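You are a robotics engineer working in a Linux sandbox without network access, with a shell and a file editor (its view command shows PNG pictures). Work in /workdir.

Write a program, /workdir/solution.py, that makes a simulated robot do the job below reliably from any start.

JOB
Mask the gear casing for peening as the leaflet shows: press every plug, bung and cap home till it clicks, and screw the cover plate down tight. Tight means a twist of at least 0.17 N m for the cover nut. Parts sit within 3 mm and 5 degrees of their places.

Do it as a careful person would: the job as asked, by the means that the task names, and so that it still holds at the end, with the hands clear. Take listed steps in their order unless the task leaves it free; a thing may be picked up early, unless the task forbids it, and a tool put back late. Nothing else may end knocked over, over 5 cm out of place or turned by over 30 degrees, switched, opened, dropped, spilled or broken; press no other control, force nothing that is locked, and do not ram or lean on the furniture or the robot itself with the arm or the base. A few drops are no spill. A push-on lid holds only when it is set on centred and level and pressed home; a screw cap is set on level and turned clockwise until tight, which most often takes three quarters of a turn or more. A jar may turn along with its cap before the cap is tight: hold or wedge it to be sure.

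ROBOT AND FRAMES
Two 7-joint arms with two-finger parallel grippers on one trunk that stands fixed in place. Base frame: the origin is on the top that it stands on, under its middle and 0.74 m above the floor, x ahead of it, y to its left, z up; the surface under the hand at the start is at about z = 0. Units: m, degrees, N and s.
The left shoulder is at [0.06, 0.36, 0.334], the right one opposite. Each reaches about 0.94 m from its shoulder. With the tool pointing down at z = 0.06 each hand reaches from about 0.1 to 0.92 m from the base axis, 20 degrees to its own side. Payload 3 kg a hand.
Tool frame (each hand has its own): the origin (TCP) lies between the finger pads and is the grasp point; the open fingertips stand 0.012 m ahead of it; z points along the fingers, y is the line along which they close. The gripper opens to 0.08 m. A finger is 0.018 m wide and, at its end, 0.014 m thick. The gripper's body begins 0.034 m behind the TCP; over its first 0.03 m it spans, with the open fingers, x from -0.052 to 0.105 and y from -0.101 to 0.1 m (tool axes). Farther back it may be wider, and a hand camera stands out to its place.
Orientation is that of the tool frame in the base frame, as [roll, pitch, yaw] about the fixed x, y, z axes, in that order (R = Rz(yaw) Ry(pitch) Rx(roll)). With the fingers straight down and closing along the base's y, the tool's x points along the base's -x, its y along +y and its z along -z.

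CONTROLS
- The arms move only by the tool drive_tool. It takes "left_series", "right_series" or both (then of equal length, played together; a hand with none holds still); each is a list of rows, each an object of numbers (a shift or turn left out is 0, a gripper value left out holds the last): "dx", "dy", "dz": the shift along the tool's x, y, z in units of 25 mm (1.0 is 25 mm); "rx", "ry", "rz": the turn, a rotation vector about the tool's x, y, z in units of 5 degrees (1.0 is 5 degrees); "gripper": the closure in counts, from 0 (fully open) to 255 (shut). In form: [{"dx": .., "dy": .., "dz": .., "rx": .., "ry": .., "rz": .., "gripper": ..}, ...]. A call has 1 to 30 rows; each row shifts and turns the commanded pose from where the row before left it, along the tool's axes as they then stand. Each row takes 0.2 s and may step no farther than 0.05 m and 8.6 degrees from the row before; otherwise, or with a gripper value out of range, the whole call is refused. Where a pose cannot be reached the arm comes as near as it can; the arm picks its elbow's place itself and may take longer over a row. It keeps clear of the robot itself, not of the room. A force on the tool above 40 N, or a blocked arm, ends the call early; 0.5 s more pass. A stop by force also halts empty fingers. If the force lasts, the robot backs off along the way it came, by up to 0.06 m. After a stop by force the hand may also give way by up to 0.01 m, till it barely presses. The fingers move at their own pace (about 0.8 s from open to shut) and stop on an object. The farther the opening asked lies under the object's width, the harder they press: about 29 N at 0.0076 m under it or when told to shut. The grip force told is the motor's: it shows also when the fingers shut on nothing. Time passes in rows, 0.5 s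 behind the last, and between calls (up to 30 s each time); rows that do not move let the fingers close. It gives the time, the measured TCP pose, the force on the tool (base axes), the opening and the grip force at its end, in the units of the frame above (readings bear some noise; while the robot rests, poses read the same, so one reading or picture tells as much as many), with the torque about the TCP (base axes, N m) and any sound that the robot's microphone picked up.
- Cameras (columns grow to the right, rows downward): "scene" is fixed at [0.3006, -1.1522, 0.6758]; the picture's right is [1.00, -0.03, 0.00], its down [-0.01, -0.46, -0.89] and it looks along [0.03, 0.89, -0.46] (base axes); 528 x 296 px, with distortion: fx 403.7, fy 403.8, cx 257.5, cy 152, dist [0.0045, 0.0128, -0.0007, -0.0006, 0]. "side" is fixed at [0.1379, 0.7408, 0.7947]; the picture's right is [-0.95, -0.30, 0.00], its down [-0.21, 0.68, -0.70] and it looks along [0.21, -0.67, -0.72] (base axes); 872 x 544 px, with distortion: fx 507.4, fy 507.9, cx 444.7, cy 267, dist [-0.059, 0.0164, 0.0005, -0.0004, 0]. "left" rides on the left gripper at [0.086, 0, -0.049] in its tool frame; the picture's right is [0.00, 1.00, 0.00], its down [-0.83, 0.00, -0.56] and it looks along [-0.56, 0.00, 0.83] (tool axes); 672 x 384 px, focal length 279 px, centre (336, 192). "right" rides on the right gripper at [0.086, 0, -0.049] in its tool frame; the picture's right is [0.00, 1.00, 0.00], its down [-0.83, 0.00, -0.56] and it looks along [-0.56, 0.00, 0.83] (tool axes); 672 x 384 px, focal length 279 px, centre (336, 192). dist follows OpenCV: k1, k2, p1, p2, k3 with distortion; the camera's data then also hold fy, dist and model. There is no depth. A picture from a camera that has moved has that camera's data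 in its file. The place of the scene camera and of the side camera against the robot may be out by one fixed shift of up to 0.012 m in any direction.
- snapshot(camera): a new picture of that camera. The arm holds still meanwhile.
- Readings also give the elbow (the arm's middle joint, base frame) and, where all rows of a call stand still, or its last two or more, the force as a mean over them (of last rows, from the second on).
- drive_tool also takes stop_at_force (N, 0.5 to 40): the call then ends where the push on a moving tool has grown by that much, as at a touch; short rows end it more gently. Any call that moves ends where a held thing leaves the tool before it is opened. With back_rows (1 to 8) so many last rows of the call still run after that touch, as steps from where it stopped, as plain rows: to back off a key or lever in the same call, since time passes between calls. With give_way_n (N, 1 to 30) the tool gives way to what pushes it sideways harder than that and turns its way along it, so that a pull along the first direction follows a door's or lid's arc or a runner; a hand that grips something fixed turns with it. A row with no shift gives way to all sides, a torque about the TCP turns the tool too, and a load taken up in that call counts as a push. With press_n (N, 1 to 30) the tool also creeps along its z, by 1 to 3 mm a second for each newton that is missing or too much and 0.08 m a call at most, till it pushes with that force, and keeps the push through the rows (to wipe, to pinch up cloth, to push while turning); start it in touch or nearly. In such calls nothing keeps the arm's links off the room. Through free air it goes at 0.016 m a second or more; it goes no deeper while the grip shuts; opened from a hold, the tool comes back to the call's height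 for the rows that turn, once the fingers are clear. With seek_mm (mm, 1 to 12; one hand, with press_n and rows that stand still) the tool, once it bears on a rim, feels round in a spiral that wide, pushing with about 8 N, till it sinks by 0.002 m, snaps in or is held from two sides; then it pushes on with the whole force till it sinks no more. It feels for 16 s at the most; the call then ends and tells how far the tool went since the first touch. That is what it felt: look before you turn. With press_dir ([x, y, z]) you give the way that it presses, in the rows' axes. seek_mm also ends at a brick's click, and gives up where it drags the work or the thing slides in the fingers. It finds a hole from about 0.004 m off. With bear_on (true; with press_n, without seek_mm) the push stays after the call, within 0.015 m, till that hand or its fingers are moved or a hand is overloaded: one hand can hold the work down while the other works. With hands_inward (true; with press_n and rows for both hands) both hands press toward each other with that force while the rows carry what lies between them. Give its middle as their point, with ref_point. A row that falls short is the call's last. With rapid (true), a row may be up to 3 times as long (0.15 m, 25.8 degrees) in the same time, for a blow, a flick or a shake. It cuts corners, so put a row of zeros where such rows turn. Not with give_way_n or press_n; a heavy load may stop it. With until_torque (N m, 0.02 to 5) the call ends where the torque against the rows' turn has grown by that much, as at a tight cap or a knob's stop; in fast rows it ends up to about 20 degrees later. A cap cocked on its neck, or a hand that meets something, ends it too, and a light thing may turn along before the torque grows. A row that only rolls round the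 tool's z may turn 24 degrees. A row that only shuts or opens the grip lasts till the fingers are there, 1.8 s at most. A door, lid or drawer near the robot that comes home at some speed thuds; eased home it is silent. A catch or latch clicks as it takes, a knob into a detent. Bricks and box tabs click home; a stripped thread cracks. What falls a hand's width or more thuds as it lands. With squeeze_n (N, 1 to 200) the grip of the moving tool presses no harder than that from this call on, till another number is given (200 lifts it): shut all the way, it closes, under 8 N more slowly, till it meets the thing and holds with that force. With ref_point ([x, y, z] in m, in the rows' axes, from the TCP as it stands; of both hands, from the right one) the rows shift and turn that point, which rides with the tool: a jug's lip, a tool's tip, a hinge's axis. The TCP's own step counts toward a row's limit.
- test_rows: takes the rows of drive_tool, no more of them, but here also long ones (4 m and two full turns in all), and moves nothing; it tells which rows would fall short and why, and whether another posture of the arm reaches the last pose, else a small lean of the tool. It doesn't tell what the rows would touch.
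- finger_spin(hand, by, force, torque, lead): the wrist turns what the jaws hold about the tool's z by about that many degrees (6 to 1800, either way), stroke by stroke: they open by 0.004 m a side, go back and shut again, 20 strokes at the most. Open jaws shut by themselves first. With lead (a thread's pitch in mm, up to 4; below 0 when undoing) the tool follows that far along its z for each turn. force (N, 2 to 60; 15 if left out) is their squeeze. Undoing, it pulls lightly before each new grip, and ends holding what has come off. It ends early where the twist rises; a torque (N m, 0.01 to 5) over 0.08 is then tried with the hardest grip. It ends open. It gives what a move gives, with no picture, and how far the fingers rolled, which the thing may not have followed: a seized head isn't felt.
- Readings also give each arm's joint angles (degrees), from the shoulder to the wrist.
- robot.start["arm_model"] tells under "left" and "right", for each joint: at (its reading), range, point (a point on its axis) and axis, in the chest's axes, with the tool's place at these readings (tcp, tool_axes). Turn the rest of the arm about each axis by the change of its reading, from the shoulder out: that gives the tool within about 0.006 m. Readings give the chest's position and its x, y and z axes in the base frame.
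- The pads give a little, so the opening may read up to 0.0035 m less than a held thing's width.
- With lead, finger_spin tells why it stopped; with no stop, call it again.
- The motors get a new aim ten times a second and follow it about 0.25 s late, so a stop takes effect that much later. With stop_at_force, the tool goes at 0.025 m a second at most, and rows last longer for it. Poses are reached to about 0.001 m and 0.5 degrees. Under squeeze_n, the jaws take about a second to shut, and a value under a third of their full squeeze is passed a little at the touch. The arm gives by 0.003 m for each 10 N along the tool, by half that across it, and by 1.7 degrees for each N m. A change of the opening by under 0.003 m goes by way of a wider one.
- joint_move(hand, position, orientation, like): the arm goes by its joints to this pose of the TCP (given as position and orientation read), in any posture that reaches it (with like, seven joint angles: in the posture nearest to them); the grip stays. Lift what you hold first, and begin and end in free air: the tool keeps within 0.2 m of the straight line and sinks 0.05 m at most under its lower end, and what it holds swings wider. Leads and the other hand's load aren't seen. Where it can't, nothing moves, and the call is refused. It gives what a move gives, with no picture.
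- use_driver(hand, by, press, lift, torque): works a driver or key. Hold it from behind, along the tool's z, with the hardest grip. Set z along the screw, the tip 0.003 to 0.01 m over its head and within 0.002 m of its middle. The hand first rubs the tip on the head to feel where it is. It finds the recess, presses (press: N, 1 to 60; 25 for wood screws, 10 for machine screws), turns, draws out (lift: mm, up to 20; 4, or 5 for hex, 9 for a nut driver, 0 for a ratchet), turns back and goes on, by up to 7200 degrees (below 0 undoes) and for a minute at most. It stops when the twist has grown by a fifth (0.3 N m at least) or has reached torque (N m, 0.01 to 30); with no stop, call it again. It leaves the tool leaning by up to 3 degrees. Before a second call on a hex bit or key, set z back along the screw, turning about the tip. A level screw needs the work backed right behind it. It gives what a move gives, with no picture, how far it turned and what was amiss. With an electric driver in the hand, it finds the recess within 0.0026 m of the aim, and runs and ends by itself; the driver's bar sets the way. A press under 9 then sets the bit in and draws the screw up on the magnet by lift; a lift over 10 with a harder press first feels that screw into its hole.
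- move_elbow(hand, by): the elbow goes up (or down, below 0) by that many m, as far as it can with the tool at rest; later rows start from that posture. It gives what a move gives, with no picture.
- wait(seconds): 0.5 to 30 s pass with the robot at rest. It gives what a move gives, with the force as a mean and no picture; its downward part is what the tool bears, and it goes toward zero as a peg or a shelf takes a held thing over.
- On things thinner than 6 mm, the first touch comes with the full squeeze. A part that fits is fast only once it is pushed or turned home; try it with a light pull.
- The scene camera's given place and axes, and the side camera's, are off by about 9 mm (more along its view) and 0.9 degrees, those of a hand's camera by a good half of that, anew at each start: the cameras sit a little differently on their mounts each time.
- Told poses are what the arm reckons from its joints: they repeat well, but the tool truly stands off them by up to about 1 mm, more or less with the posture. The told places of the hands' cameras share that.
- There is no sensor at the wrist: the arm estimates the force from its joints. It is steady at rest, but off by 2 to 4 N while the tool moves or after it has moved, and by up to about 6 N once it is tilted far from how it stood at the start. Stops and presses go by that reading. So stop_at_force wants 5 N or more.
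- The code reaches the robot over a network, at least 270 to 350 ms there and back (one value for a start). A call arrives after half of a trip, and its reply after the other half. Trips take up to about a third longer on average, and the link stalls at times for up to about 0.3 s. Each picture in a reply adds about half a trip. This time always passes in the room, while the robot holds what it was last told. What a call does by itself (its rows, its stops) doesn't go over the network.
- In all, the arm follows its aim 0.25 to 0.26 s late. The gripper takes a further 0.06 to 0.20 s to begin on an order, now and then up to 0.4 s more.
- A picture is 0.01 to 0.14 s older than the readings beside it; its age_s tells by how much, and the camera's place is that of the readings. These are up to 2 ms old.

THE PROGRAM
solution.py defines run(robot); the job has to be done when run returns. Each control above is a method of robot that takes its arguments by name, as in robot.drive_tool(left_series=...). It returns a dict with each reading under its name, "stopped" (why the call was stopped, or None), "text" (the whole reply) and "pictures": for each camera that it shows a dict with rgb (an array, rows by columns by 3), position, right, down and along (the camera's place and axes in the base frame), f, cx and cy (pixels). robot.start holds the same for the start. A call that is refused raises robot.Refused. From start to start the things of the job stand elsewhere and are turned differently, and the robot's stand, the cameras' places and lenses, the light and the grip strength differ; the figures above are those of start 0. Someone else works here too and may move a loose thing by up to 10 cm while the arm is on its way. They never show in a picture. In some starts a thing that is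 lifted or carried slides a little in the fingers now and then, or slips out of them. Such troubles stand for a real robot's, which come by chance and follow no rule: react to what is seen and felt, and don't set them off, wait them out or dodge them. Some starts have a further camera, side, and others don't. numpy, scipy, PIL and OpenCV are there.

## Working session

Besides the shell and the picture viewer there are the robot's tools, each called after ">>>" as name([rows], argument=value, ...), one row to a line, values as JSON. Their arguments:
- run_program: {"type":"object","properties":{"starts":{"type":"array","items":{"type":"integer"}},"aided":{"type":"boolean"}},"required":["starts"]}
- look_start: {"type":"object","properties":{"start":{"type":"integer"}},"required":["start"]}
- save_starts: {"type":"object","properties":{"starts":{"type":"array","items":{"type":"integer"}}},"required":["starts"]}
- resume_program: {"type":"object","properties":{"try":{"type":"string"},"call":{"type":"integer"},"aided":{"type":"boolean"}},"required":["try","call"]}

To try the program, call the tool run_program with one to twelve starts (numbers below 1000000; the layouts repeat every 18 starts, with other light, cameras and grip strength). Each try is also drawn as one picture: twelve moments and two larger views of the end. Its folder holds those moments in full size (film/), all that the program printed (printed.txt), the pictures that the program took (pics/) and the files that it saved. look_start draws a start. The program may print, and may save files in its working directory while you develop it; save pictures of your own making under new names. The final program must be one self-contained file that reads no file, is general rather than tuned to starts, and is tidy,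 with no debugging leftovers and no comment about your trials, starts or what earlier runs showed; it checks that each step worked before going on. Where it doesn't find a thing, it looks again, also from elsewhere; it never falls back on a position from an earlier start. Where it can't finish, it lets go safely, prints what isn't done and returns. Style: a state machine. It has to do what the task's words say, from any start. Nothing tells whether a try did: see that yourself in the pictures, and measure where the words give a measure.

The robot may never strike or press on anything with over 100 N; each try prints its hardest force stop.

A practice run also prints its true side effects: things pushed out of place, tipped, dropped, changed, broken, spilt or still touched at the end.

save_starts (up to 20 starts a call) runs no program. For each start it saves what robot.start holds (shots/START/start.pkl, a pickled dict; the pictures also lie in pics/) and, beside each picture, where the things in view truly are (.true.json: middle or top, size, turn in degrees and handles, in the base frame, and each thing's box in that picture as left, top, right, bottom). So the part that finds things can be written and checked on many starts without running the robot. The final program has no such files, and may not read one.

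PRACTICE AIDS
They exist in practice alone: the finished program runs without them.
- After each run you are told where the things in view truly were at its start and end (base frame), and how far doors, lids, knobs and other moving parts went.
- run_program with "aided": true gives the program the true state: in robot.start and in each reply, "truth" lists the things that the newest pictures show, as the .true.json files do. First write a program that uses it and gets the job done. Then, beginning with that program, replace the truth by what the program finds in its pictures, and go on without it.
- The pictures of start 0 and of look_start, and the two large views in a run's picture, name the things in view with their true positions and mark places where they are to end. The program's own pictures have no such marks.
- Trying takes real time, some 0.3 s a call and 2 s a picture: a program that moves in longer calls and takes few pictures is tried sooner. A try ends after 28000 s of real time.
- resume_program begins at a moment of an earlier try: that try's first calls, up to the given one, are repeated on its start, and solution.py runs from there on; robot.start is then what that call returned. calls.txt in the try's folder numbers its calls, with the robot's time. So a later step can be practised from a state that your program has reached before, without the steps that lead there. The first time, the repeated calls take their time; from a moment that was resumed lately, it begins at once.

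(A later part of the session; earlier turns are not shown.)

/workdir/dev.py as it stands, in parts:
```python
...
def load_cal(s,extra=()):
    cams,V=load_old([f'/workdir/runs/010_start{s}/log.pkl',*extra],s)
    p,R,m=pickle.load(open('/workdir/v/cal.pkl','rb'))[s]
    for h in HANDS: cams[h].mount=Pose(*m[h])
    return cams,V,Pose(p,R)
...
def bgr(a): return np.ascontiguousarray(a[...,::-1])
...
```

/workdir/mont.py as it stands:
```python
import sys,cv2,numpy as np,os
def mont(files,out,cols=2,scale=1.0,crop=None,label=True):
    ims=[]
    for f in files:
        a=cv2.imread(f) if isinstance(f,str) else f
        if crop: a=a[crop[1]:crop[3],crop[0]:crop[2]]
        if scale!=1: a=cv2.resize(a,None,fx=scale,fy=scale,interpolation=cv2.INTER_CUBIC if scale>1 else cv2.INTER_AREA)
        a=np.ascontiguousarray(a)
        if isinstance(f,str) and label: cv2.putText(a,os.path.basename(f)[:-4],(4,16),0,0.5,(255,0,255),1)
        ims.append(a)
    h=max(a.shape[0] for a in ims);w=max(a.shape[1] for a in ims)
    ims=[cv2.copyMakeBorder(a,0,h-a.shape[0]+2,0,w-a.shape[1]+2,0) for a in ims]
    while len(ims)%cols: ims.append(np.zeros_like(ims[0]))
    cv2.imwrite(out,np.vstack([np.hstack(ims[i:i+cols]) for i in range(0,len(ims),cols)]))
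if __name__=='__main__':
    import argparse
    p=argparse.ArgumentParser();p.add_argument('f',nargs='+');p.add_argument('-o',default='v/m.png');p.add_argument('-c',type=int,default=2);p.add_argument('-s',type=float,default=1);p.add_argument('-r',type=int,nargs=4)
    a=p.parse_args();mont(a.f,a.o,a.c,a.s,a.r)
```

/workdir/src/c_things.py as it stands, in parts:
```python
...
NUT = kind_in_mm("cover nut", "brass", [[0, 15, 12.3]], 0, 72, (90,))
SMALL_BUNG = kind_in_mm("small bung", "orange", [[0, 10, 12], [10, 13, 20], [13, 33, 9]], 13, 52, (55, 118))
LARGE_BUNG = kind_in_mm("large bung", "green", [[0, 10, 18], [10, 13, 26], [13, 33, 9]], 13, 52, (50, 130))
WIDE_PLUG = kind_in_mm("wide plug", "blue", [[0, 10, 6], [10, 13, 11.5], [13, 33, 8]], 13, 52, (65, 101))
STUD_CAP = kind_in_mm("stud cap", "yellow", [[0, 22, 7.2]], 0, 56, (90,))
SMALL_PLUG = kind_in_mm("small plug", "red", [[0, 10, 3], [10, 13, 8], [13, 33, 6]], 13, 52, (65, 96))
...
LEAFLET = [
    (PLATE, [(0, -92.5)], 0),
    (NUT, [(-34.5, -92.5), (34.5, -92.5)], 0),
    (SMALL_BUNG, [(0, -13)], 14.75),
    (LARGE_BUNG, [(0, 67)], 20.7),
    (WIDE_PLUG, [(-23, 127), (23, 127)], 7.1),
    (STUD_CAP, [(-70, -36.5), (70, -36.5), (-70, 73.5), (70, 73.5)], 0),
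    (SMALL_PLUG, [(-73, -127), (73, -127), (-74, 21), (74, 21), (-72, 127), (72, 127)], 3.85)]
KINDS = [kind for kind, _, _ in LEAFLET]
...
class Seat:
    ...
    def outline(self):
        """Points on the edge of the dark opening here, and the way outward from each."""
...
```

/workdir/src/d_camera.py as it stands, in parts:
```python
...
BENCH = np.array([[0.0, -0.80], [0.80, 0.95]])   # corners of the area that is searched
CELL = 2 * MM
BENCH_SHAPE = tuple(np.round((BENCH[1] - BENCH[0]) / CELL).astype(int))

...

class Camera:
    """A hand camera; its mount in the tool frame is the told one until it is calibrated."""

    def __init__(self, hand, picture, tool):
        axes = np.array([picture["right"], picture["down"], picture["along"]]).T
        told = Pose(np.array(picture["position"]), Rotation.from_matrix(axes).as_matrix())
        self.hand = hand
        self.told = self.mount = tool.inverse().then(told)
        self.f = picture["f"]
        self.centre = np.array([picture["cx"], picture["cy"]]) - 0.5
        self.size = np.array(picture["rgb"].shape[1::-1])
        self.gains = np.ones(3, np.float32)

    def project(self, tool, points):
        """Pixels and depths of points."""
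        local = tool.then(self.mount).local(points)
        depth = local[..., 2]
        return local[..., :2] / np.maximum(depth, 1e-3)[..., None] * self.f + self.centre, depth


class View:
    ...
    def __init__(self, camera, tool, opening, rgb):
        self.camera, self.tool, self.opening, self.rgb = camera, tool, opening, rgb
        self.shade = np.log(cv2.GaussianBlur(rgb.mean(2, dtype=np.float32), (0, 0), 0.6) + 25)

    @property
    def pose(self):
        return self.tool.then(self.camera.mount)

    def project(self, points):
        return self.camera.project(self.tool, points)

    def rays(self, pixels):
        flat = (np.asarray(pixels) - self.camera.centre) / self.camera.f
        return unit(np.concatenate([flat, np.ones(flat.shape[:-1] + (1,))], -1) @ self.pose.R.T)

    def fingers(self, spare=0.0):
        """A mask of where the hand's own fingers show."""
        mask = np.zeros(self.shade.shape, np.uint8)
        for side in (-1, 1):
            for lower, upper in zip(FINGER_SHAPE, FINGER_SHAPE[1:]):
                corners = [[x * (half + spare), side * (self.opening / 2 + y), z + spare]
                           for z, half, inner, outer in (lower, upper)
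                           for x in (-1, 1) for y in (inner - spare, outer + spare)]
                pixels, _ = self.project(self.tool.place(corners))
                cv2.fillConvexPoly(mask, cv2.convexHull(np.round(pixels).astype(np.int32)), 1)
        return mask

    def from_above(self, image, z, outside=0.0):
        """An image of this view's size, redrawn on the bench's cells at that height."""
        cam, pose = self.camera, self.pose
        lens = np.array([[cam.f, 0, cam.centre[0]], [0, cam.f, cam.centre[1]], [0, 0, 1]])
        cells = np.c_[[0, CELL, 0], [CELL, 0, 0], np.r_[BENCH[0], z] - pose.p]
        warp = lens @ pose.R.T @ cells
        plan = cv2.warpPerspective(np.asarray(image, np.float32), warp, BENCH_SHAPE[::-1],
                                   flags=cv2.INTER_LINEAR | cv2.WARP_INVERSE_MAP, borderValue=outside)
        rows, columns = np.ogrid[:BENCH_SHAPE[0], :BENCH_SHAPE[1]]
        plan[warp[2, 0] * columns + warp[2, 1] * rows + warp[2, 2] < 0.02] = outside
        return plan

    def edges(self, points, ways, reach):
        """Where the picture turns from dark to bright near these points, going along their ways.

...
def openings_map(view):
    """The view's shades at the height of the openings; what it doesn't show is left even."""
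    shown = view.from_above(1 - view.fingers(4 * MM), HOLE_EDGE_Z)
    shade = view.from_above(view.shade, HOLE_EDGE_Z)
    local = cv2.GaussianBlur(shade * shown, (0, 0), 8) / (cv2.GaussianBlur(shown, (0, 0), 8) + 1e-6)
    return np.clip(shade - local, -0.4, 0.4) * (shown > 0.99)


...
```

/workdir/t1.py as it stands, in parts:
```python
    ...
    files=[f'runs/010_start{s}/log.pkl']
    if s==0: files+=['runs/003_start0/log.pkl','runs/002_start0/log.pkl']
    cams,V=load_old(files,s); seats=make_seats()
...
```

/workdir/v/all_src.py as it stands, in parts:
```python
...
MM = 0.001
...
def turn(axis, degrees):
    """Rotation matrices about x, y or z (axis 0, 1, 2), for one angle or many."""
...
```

View /workdir/v/m.png

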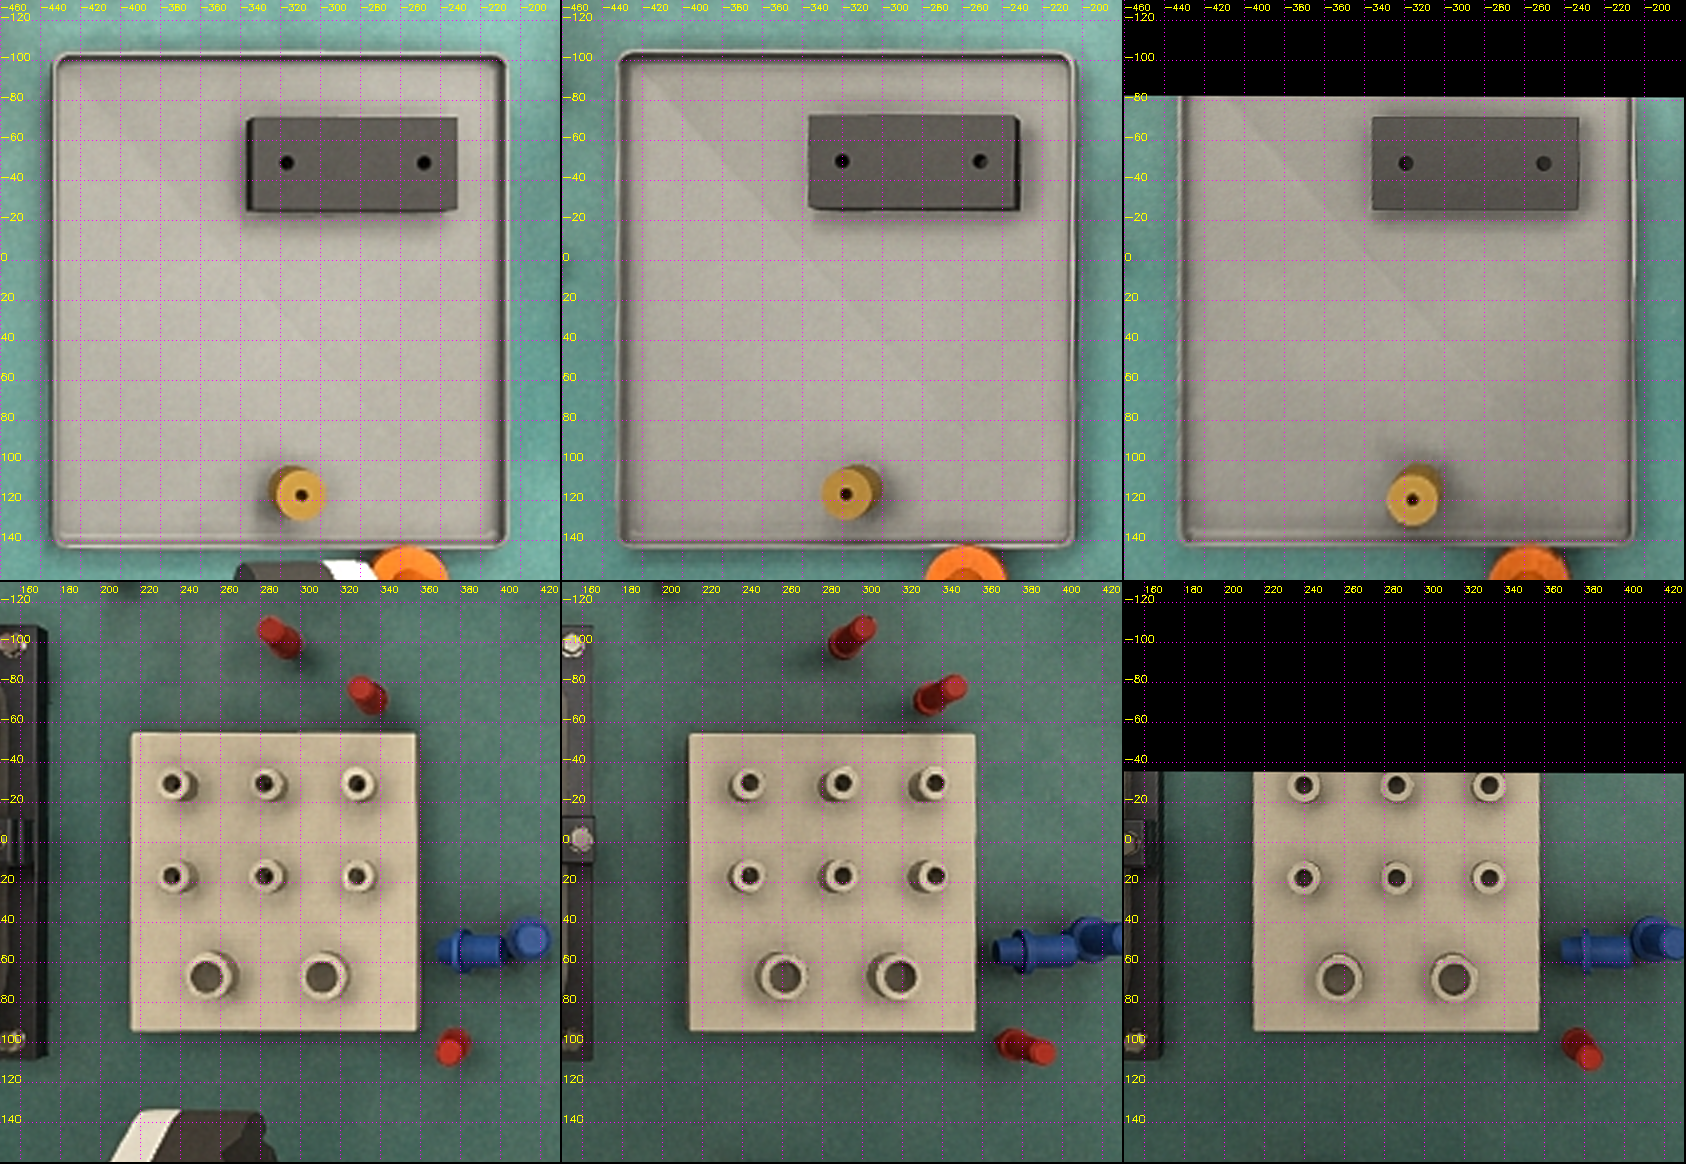

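View /workdir/v/m2.png

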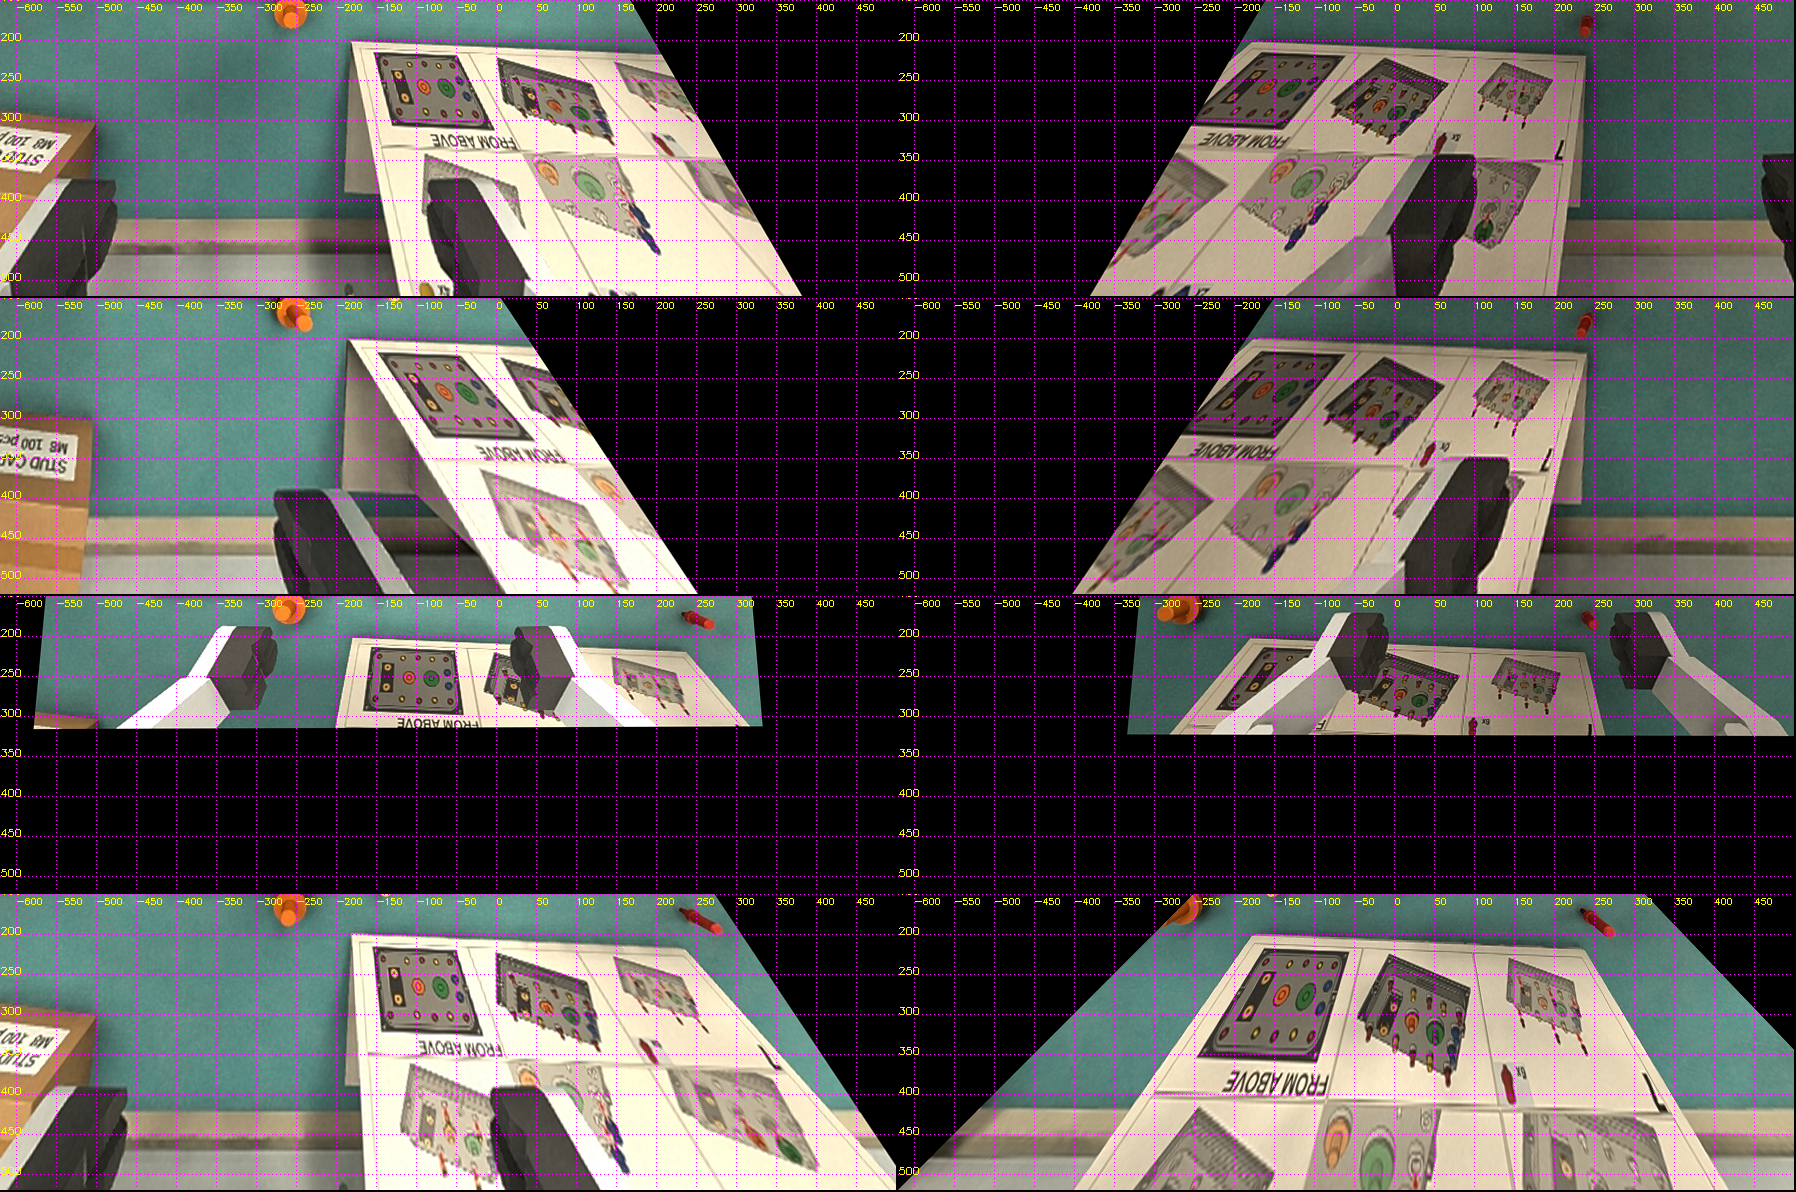

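```bash
cd /workdir
python3 - <<'E'
import re
s=open('src/c_things.py').read()
s=s.replace('"brass"','"gold"').replace('"yellow"','"gold"').replace('(-70, -36.5), (70, -36.5), (-70, 73.5), (70, 73.5)','(-70.3, -36.4), (70.3, -36.4), (-70.3, 73.4), (70.3, 73.4)')
s+='''

def block(half_x, half_y, top, x=0, y=0):
    """An upright block from sizes in mm, as its outline and the height of its top."""
    corners = np.array([[1, 1, 0], [-1, 1, 0], [-1, -1, 0], [1, -1, 0]]) * [half_x, half_y, 0]
    return (corners + [x, y, 0]) * MM, top * MM


def post(radius, top, x=0, y=0):
    return (turn(2, np.arange(0, 360, 20))[:, :, 0] * radius + [x, y, 0]) * MM, top * MM


def places_of(kind):
    return LEAFLET[KINDS.index(kind)][1]


CASING_SHAPE = (
    [block(109, 164, 10), block(100, 153, 19), block(91, 144, 52), block(51, 22, 62, 0, -92.5),
     block(12, 165, 31), post(22, 62, *places_of(SMALL_BUNG)[0]), post(28, 62, *places_of(LARGE_BUNG)[0])]
    + [post(7, 16, x, y) for x in (-99, 99) for y in (-153, 153)]
    + [post(3, 82, *place) for place in places_of(NUT)]
    + [post(13, 62, *place) for place in places_of(WIDE_PLUG)]
    + [post(*size, *place) for place in places_of(STUD_CAP) for size in ((9.5, 56), (4, 74))]
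    + [post(9.5, 62, *place) for place in places_of(SMALL_PLUG)])
TRAY_SHAPE = ([block(124, 114, 4)] + [block(2.5, 114, 9.5, x, 0) for x in (-122, 122)]
              + [block(124, 2.5, 9.5, 0, y) for y in (-112, 112)])
RACK_RINGS = [(8, x, y) for x in (-48.5, -2) for y in (-46, 0, 46)] + [(11.5, 48, y) for y in (-29, 29)]
RACK_SHAPE = [block(74.5, 71.5, 12)] + [post(radius, 22, x, y) for radius, x, y in RACK_RINGS]
# The leaflet leans back from its lower edge, which lies along the y of its frame.
STAND_SHAPE = [block(100 - x / 2, 212, min(12 + 1.75 * x, 275), 100 + x / 2) for x in range(0, 160, 2)]
'''
open('src/c_things.py','w').write(s)

s=open('src/d_camera.py').read()
s=s.replace('''class Camera:''','''def grown(mask, pixels):
    """A mask widened by so many pixels, or narrowed by a number below 0."""
    disc = cv2.getStructuringElement(cv2.MORPH_ELLIPSE, (2 * abs(pixels) + 1,) * 2)
    return (cv2.dilate if pixels > 0 else cv2.erode)(mask.astype(np.uint8), disc) > 0


def mean_near(image, weight, blur):
    """The weighted mean of an image round each pixel."""
    weight = weight.astype(np.float32).reshape(weight.shape + (1,) * (image.ndim - 2))
    total = cv2.GaussianBlur(weight, (0, 0), blur).reshape(weight.shape)
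    return cv2.GaussianBlur(image * weight, (0, 0), blur) / (total + 1e-6)


class Camera:''',1)
s=s.replace('''        self.size = np.array(picture["rgb"].shape[1::-1])
        self.gains = np.ones(3, np.float32)
''','')
s=s.replace('''CELL = 2 * MM
''','''MAT_COLOUR = np.array([0.70, 1.0, 0.94])
# Hue from and to, and least saturation, once the picture is balanced on the mat.
COLOURS = {"red": (-15, 15, 0.45), "orange": (15, 31, 0.48), "gold": (31, 72, 0.40),
           "green": (95, 143, 0.36), "blue": (200, 240, 0.48)}
CELL = 2 * MM
''')
s=s.replace('''        self.shade = np.log(cv2.GaussianBlur(rgb.mean(2, dtype=np.float32), (0, 0), 0.6) + 25)
''','''        self.shade = np.log(cv2.GaussianBlur(rgb.mean(2, dtype=np.float32), (0, 0), 0.6) + 25)
        self.mat, self.masks = self._segment()
        self._covers = {}

    def _segment(self):
        """Masks of the mat and of each colour of part."""
        rgb = cv2.GaussianBlur(self.rgb.astype(np.float32), (0, 0), 0.6)
        red, green, blue = rgb.transpose(2, 0, 1)
        teal = (green > 1.2 * red) & (blue > 1.05 * red) & (green > 0.9 * blue) & (green > 40)
        if teal.mean() > 0.08:
            self.camera.balance = MAT_COLOUR / np.median(rgb[teal] / green[teal, None], axis=0)
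        rgb *= self.camera.balance.astype(np.float32)
        hue, saturation, value = cv2.split(cv2.cvtColor(rgb / 255, cv2.COLOR_RGB2HSV))
        hue = (hue + 30) % 360 - 30
        hue[(self.rgb[..., 0] > 250) & (hue > 31) & (hue < 36)] = 30     # glare shifts orange
        masks = {name: (hue >= low) & (hue < high) & (saturation > least) & (value * saturation > 0.06)
                 for name, (low, high, least) in COLOURS.items()}
        for name in ("orange", "gold"):                 # these also form fringes round other parts
            masks[name] &= grown(grown(masks[name], -1), 2)
        masks["gold"] = without_specks(masks["gold"])
        return (abs(hue - 168) < 22) & (saturation > 0.15) & (value > 0.08), masks

    def cover(self, colour):
        """How much of each pixel the colour covers, and the points of its outline."""
        if colour not in self._covers:
            mask, rgb = self.masks[colour], self.rgb.astype(np.float32)
            core, near = grown(mask, -1), grown(mask, 2)
            rgb -= 0.7 * rgb.mean(2, keepdims=True)
            back = mean_near(rgb, ~near + 1e-3 * ~mask, 2.0)
            step = mean_near(rgb, core + 0.05 * mask, 1.0) - back
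            share = ((rgb - back) * step).sum(2) / ((step ** 2).sum(2) + 1e-3)
            share = np.where(core, 1, np.clip(share, 0, 1) * near).astype(np.float32)
            points = []
            for way, (a, b) in zip(np.eye(2), ((share[:, :-1], share[:, 1:]), (share[:-1], share[1:]))):
                at = np.nonzero((a > 0.5) != (b > 0.5))
                points.append(np.c_[at[::-1]] + np.outer((0.5 - a[at]) / (b[at] - a[at]), way))
            self._covers[colour] = share.astype(np.float16), np.vstack(points)
        return self._covers[colour]
''')
s=s.replace('''class Camera:''','''def without_specks(mask):
    """The mask with its small holes filled."""
    _, labels, stats, _ = cv2.connectedComponentsWithStats((~mask).astype(np.uint8), connectivity=4)
    return mask | (stats[:, cv2.CC_STAT_AREA] < 1200)[labels]


class Camera:''',1)
s=s.replace('''        self.f = picture["f"]
''','''        self.f = picture["f"]
        self.balance = np.ones(3)
''')
s=s.replace('''    local = cv2.GaussianBlur(shade * shown, (0, 0), 8) / (cv2.GaussianBlur(shown, (0, 0), 8) + 1e-6)
    return np.clip(shade - local, -0.4, 0.4) * (shown > 0.99)''','''    return np.clip(shade - mean_near(shade, shown, 8), -0.4, 0.4) * (shown > 0.99)''')
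open('src/d_camera.py','w').write(s)
E
cat > t2.py <<'E'
from dev import *
cams,V,c=load_cal(0,['runs/002_start0/log.pkl','runs/004_start0/log.pkl','runs/006_start0/log.pkl'])
print(len(V))
ims=[]
for i in (16,17,25,26,27,30,31,32,33,34,35,36,37,38,39,40,41,42,43,44):
    if i>=len(V): break
    v=V[i];a=cv2.resize(bgr(v.rgb)[130:384,216:456],None,fx=1.5,fy=1.5,interpolation=cv2.INTER_CUBIC)
    for col in COLOURS:
        for p in v.cover(col)[1]:
            x,y=np.round((p-[216,130]+.5)*1.5-.5).astype(int)
            if 0<=x<a.shape[1] and 0<=y<a.shape[0]: a[y,x]=(255,0,255)
    cv2.putText(a,str(i),(3,14),0,.5,(0,255,255));ims.append(a)
mont(ims,'v/m.png',5)
E
python3 t2.py
```

```text
48
```

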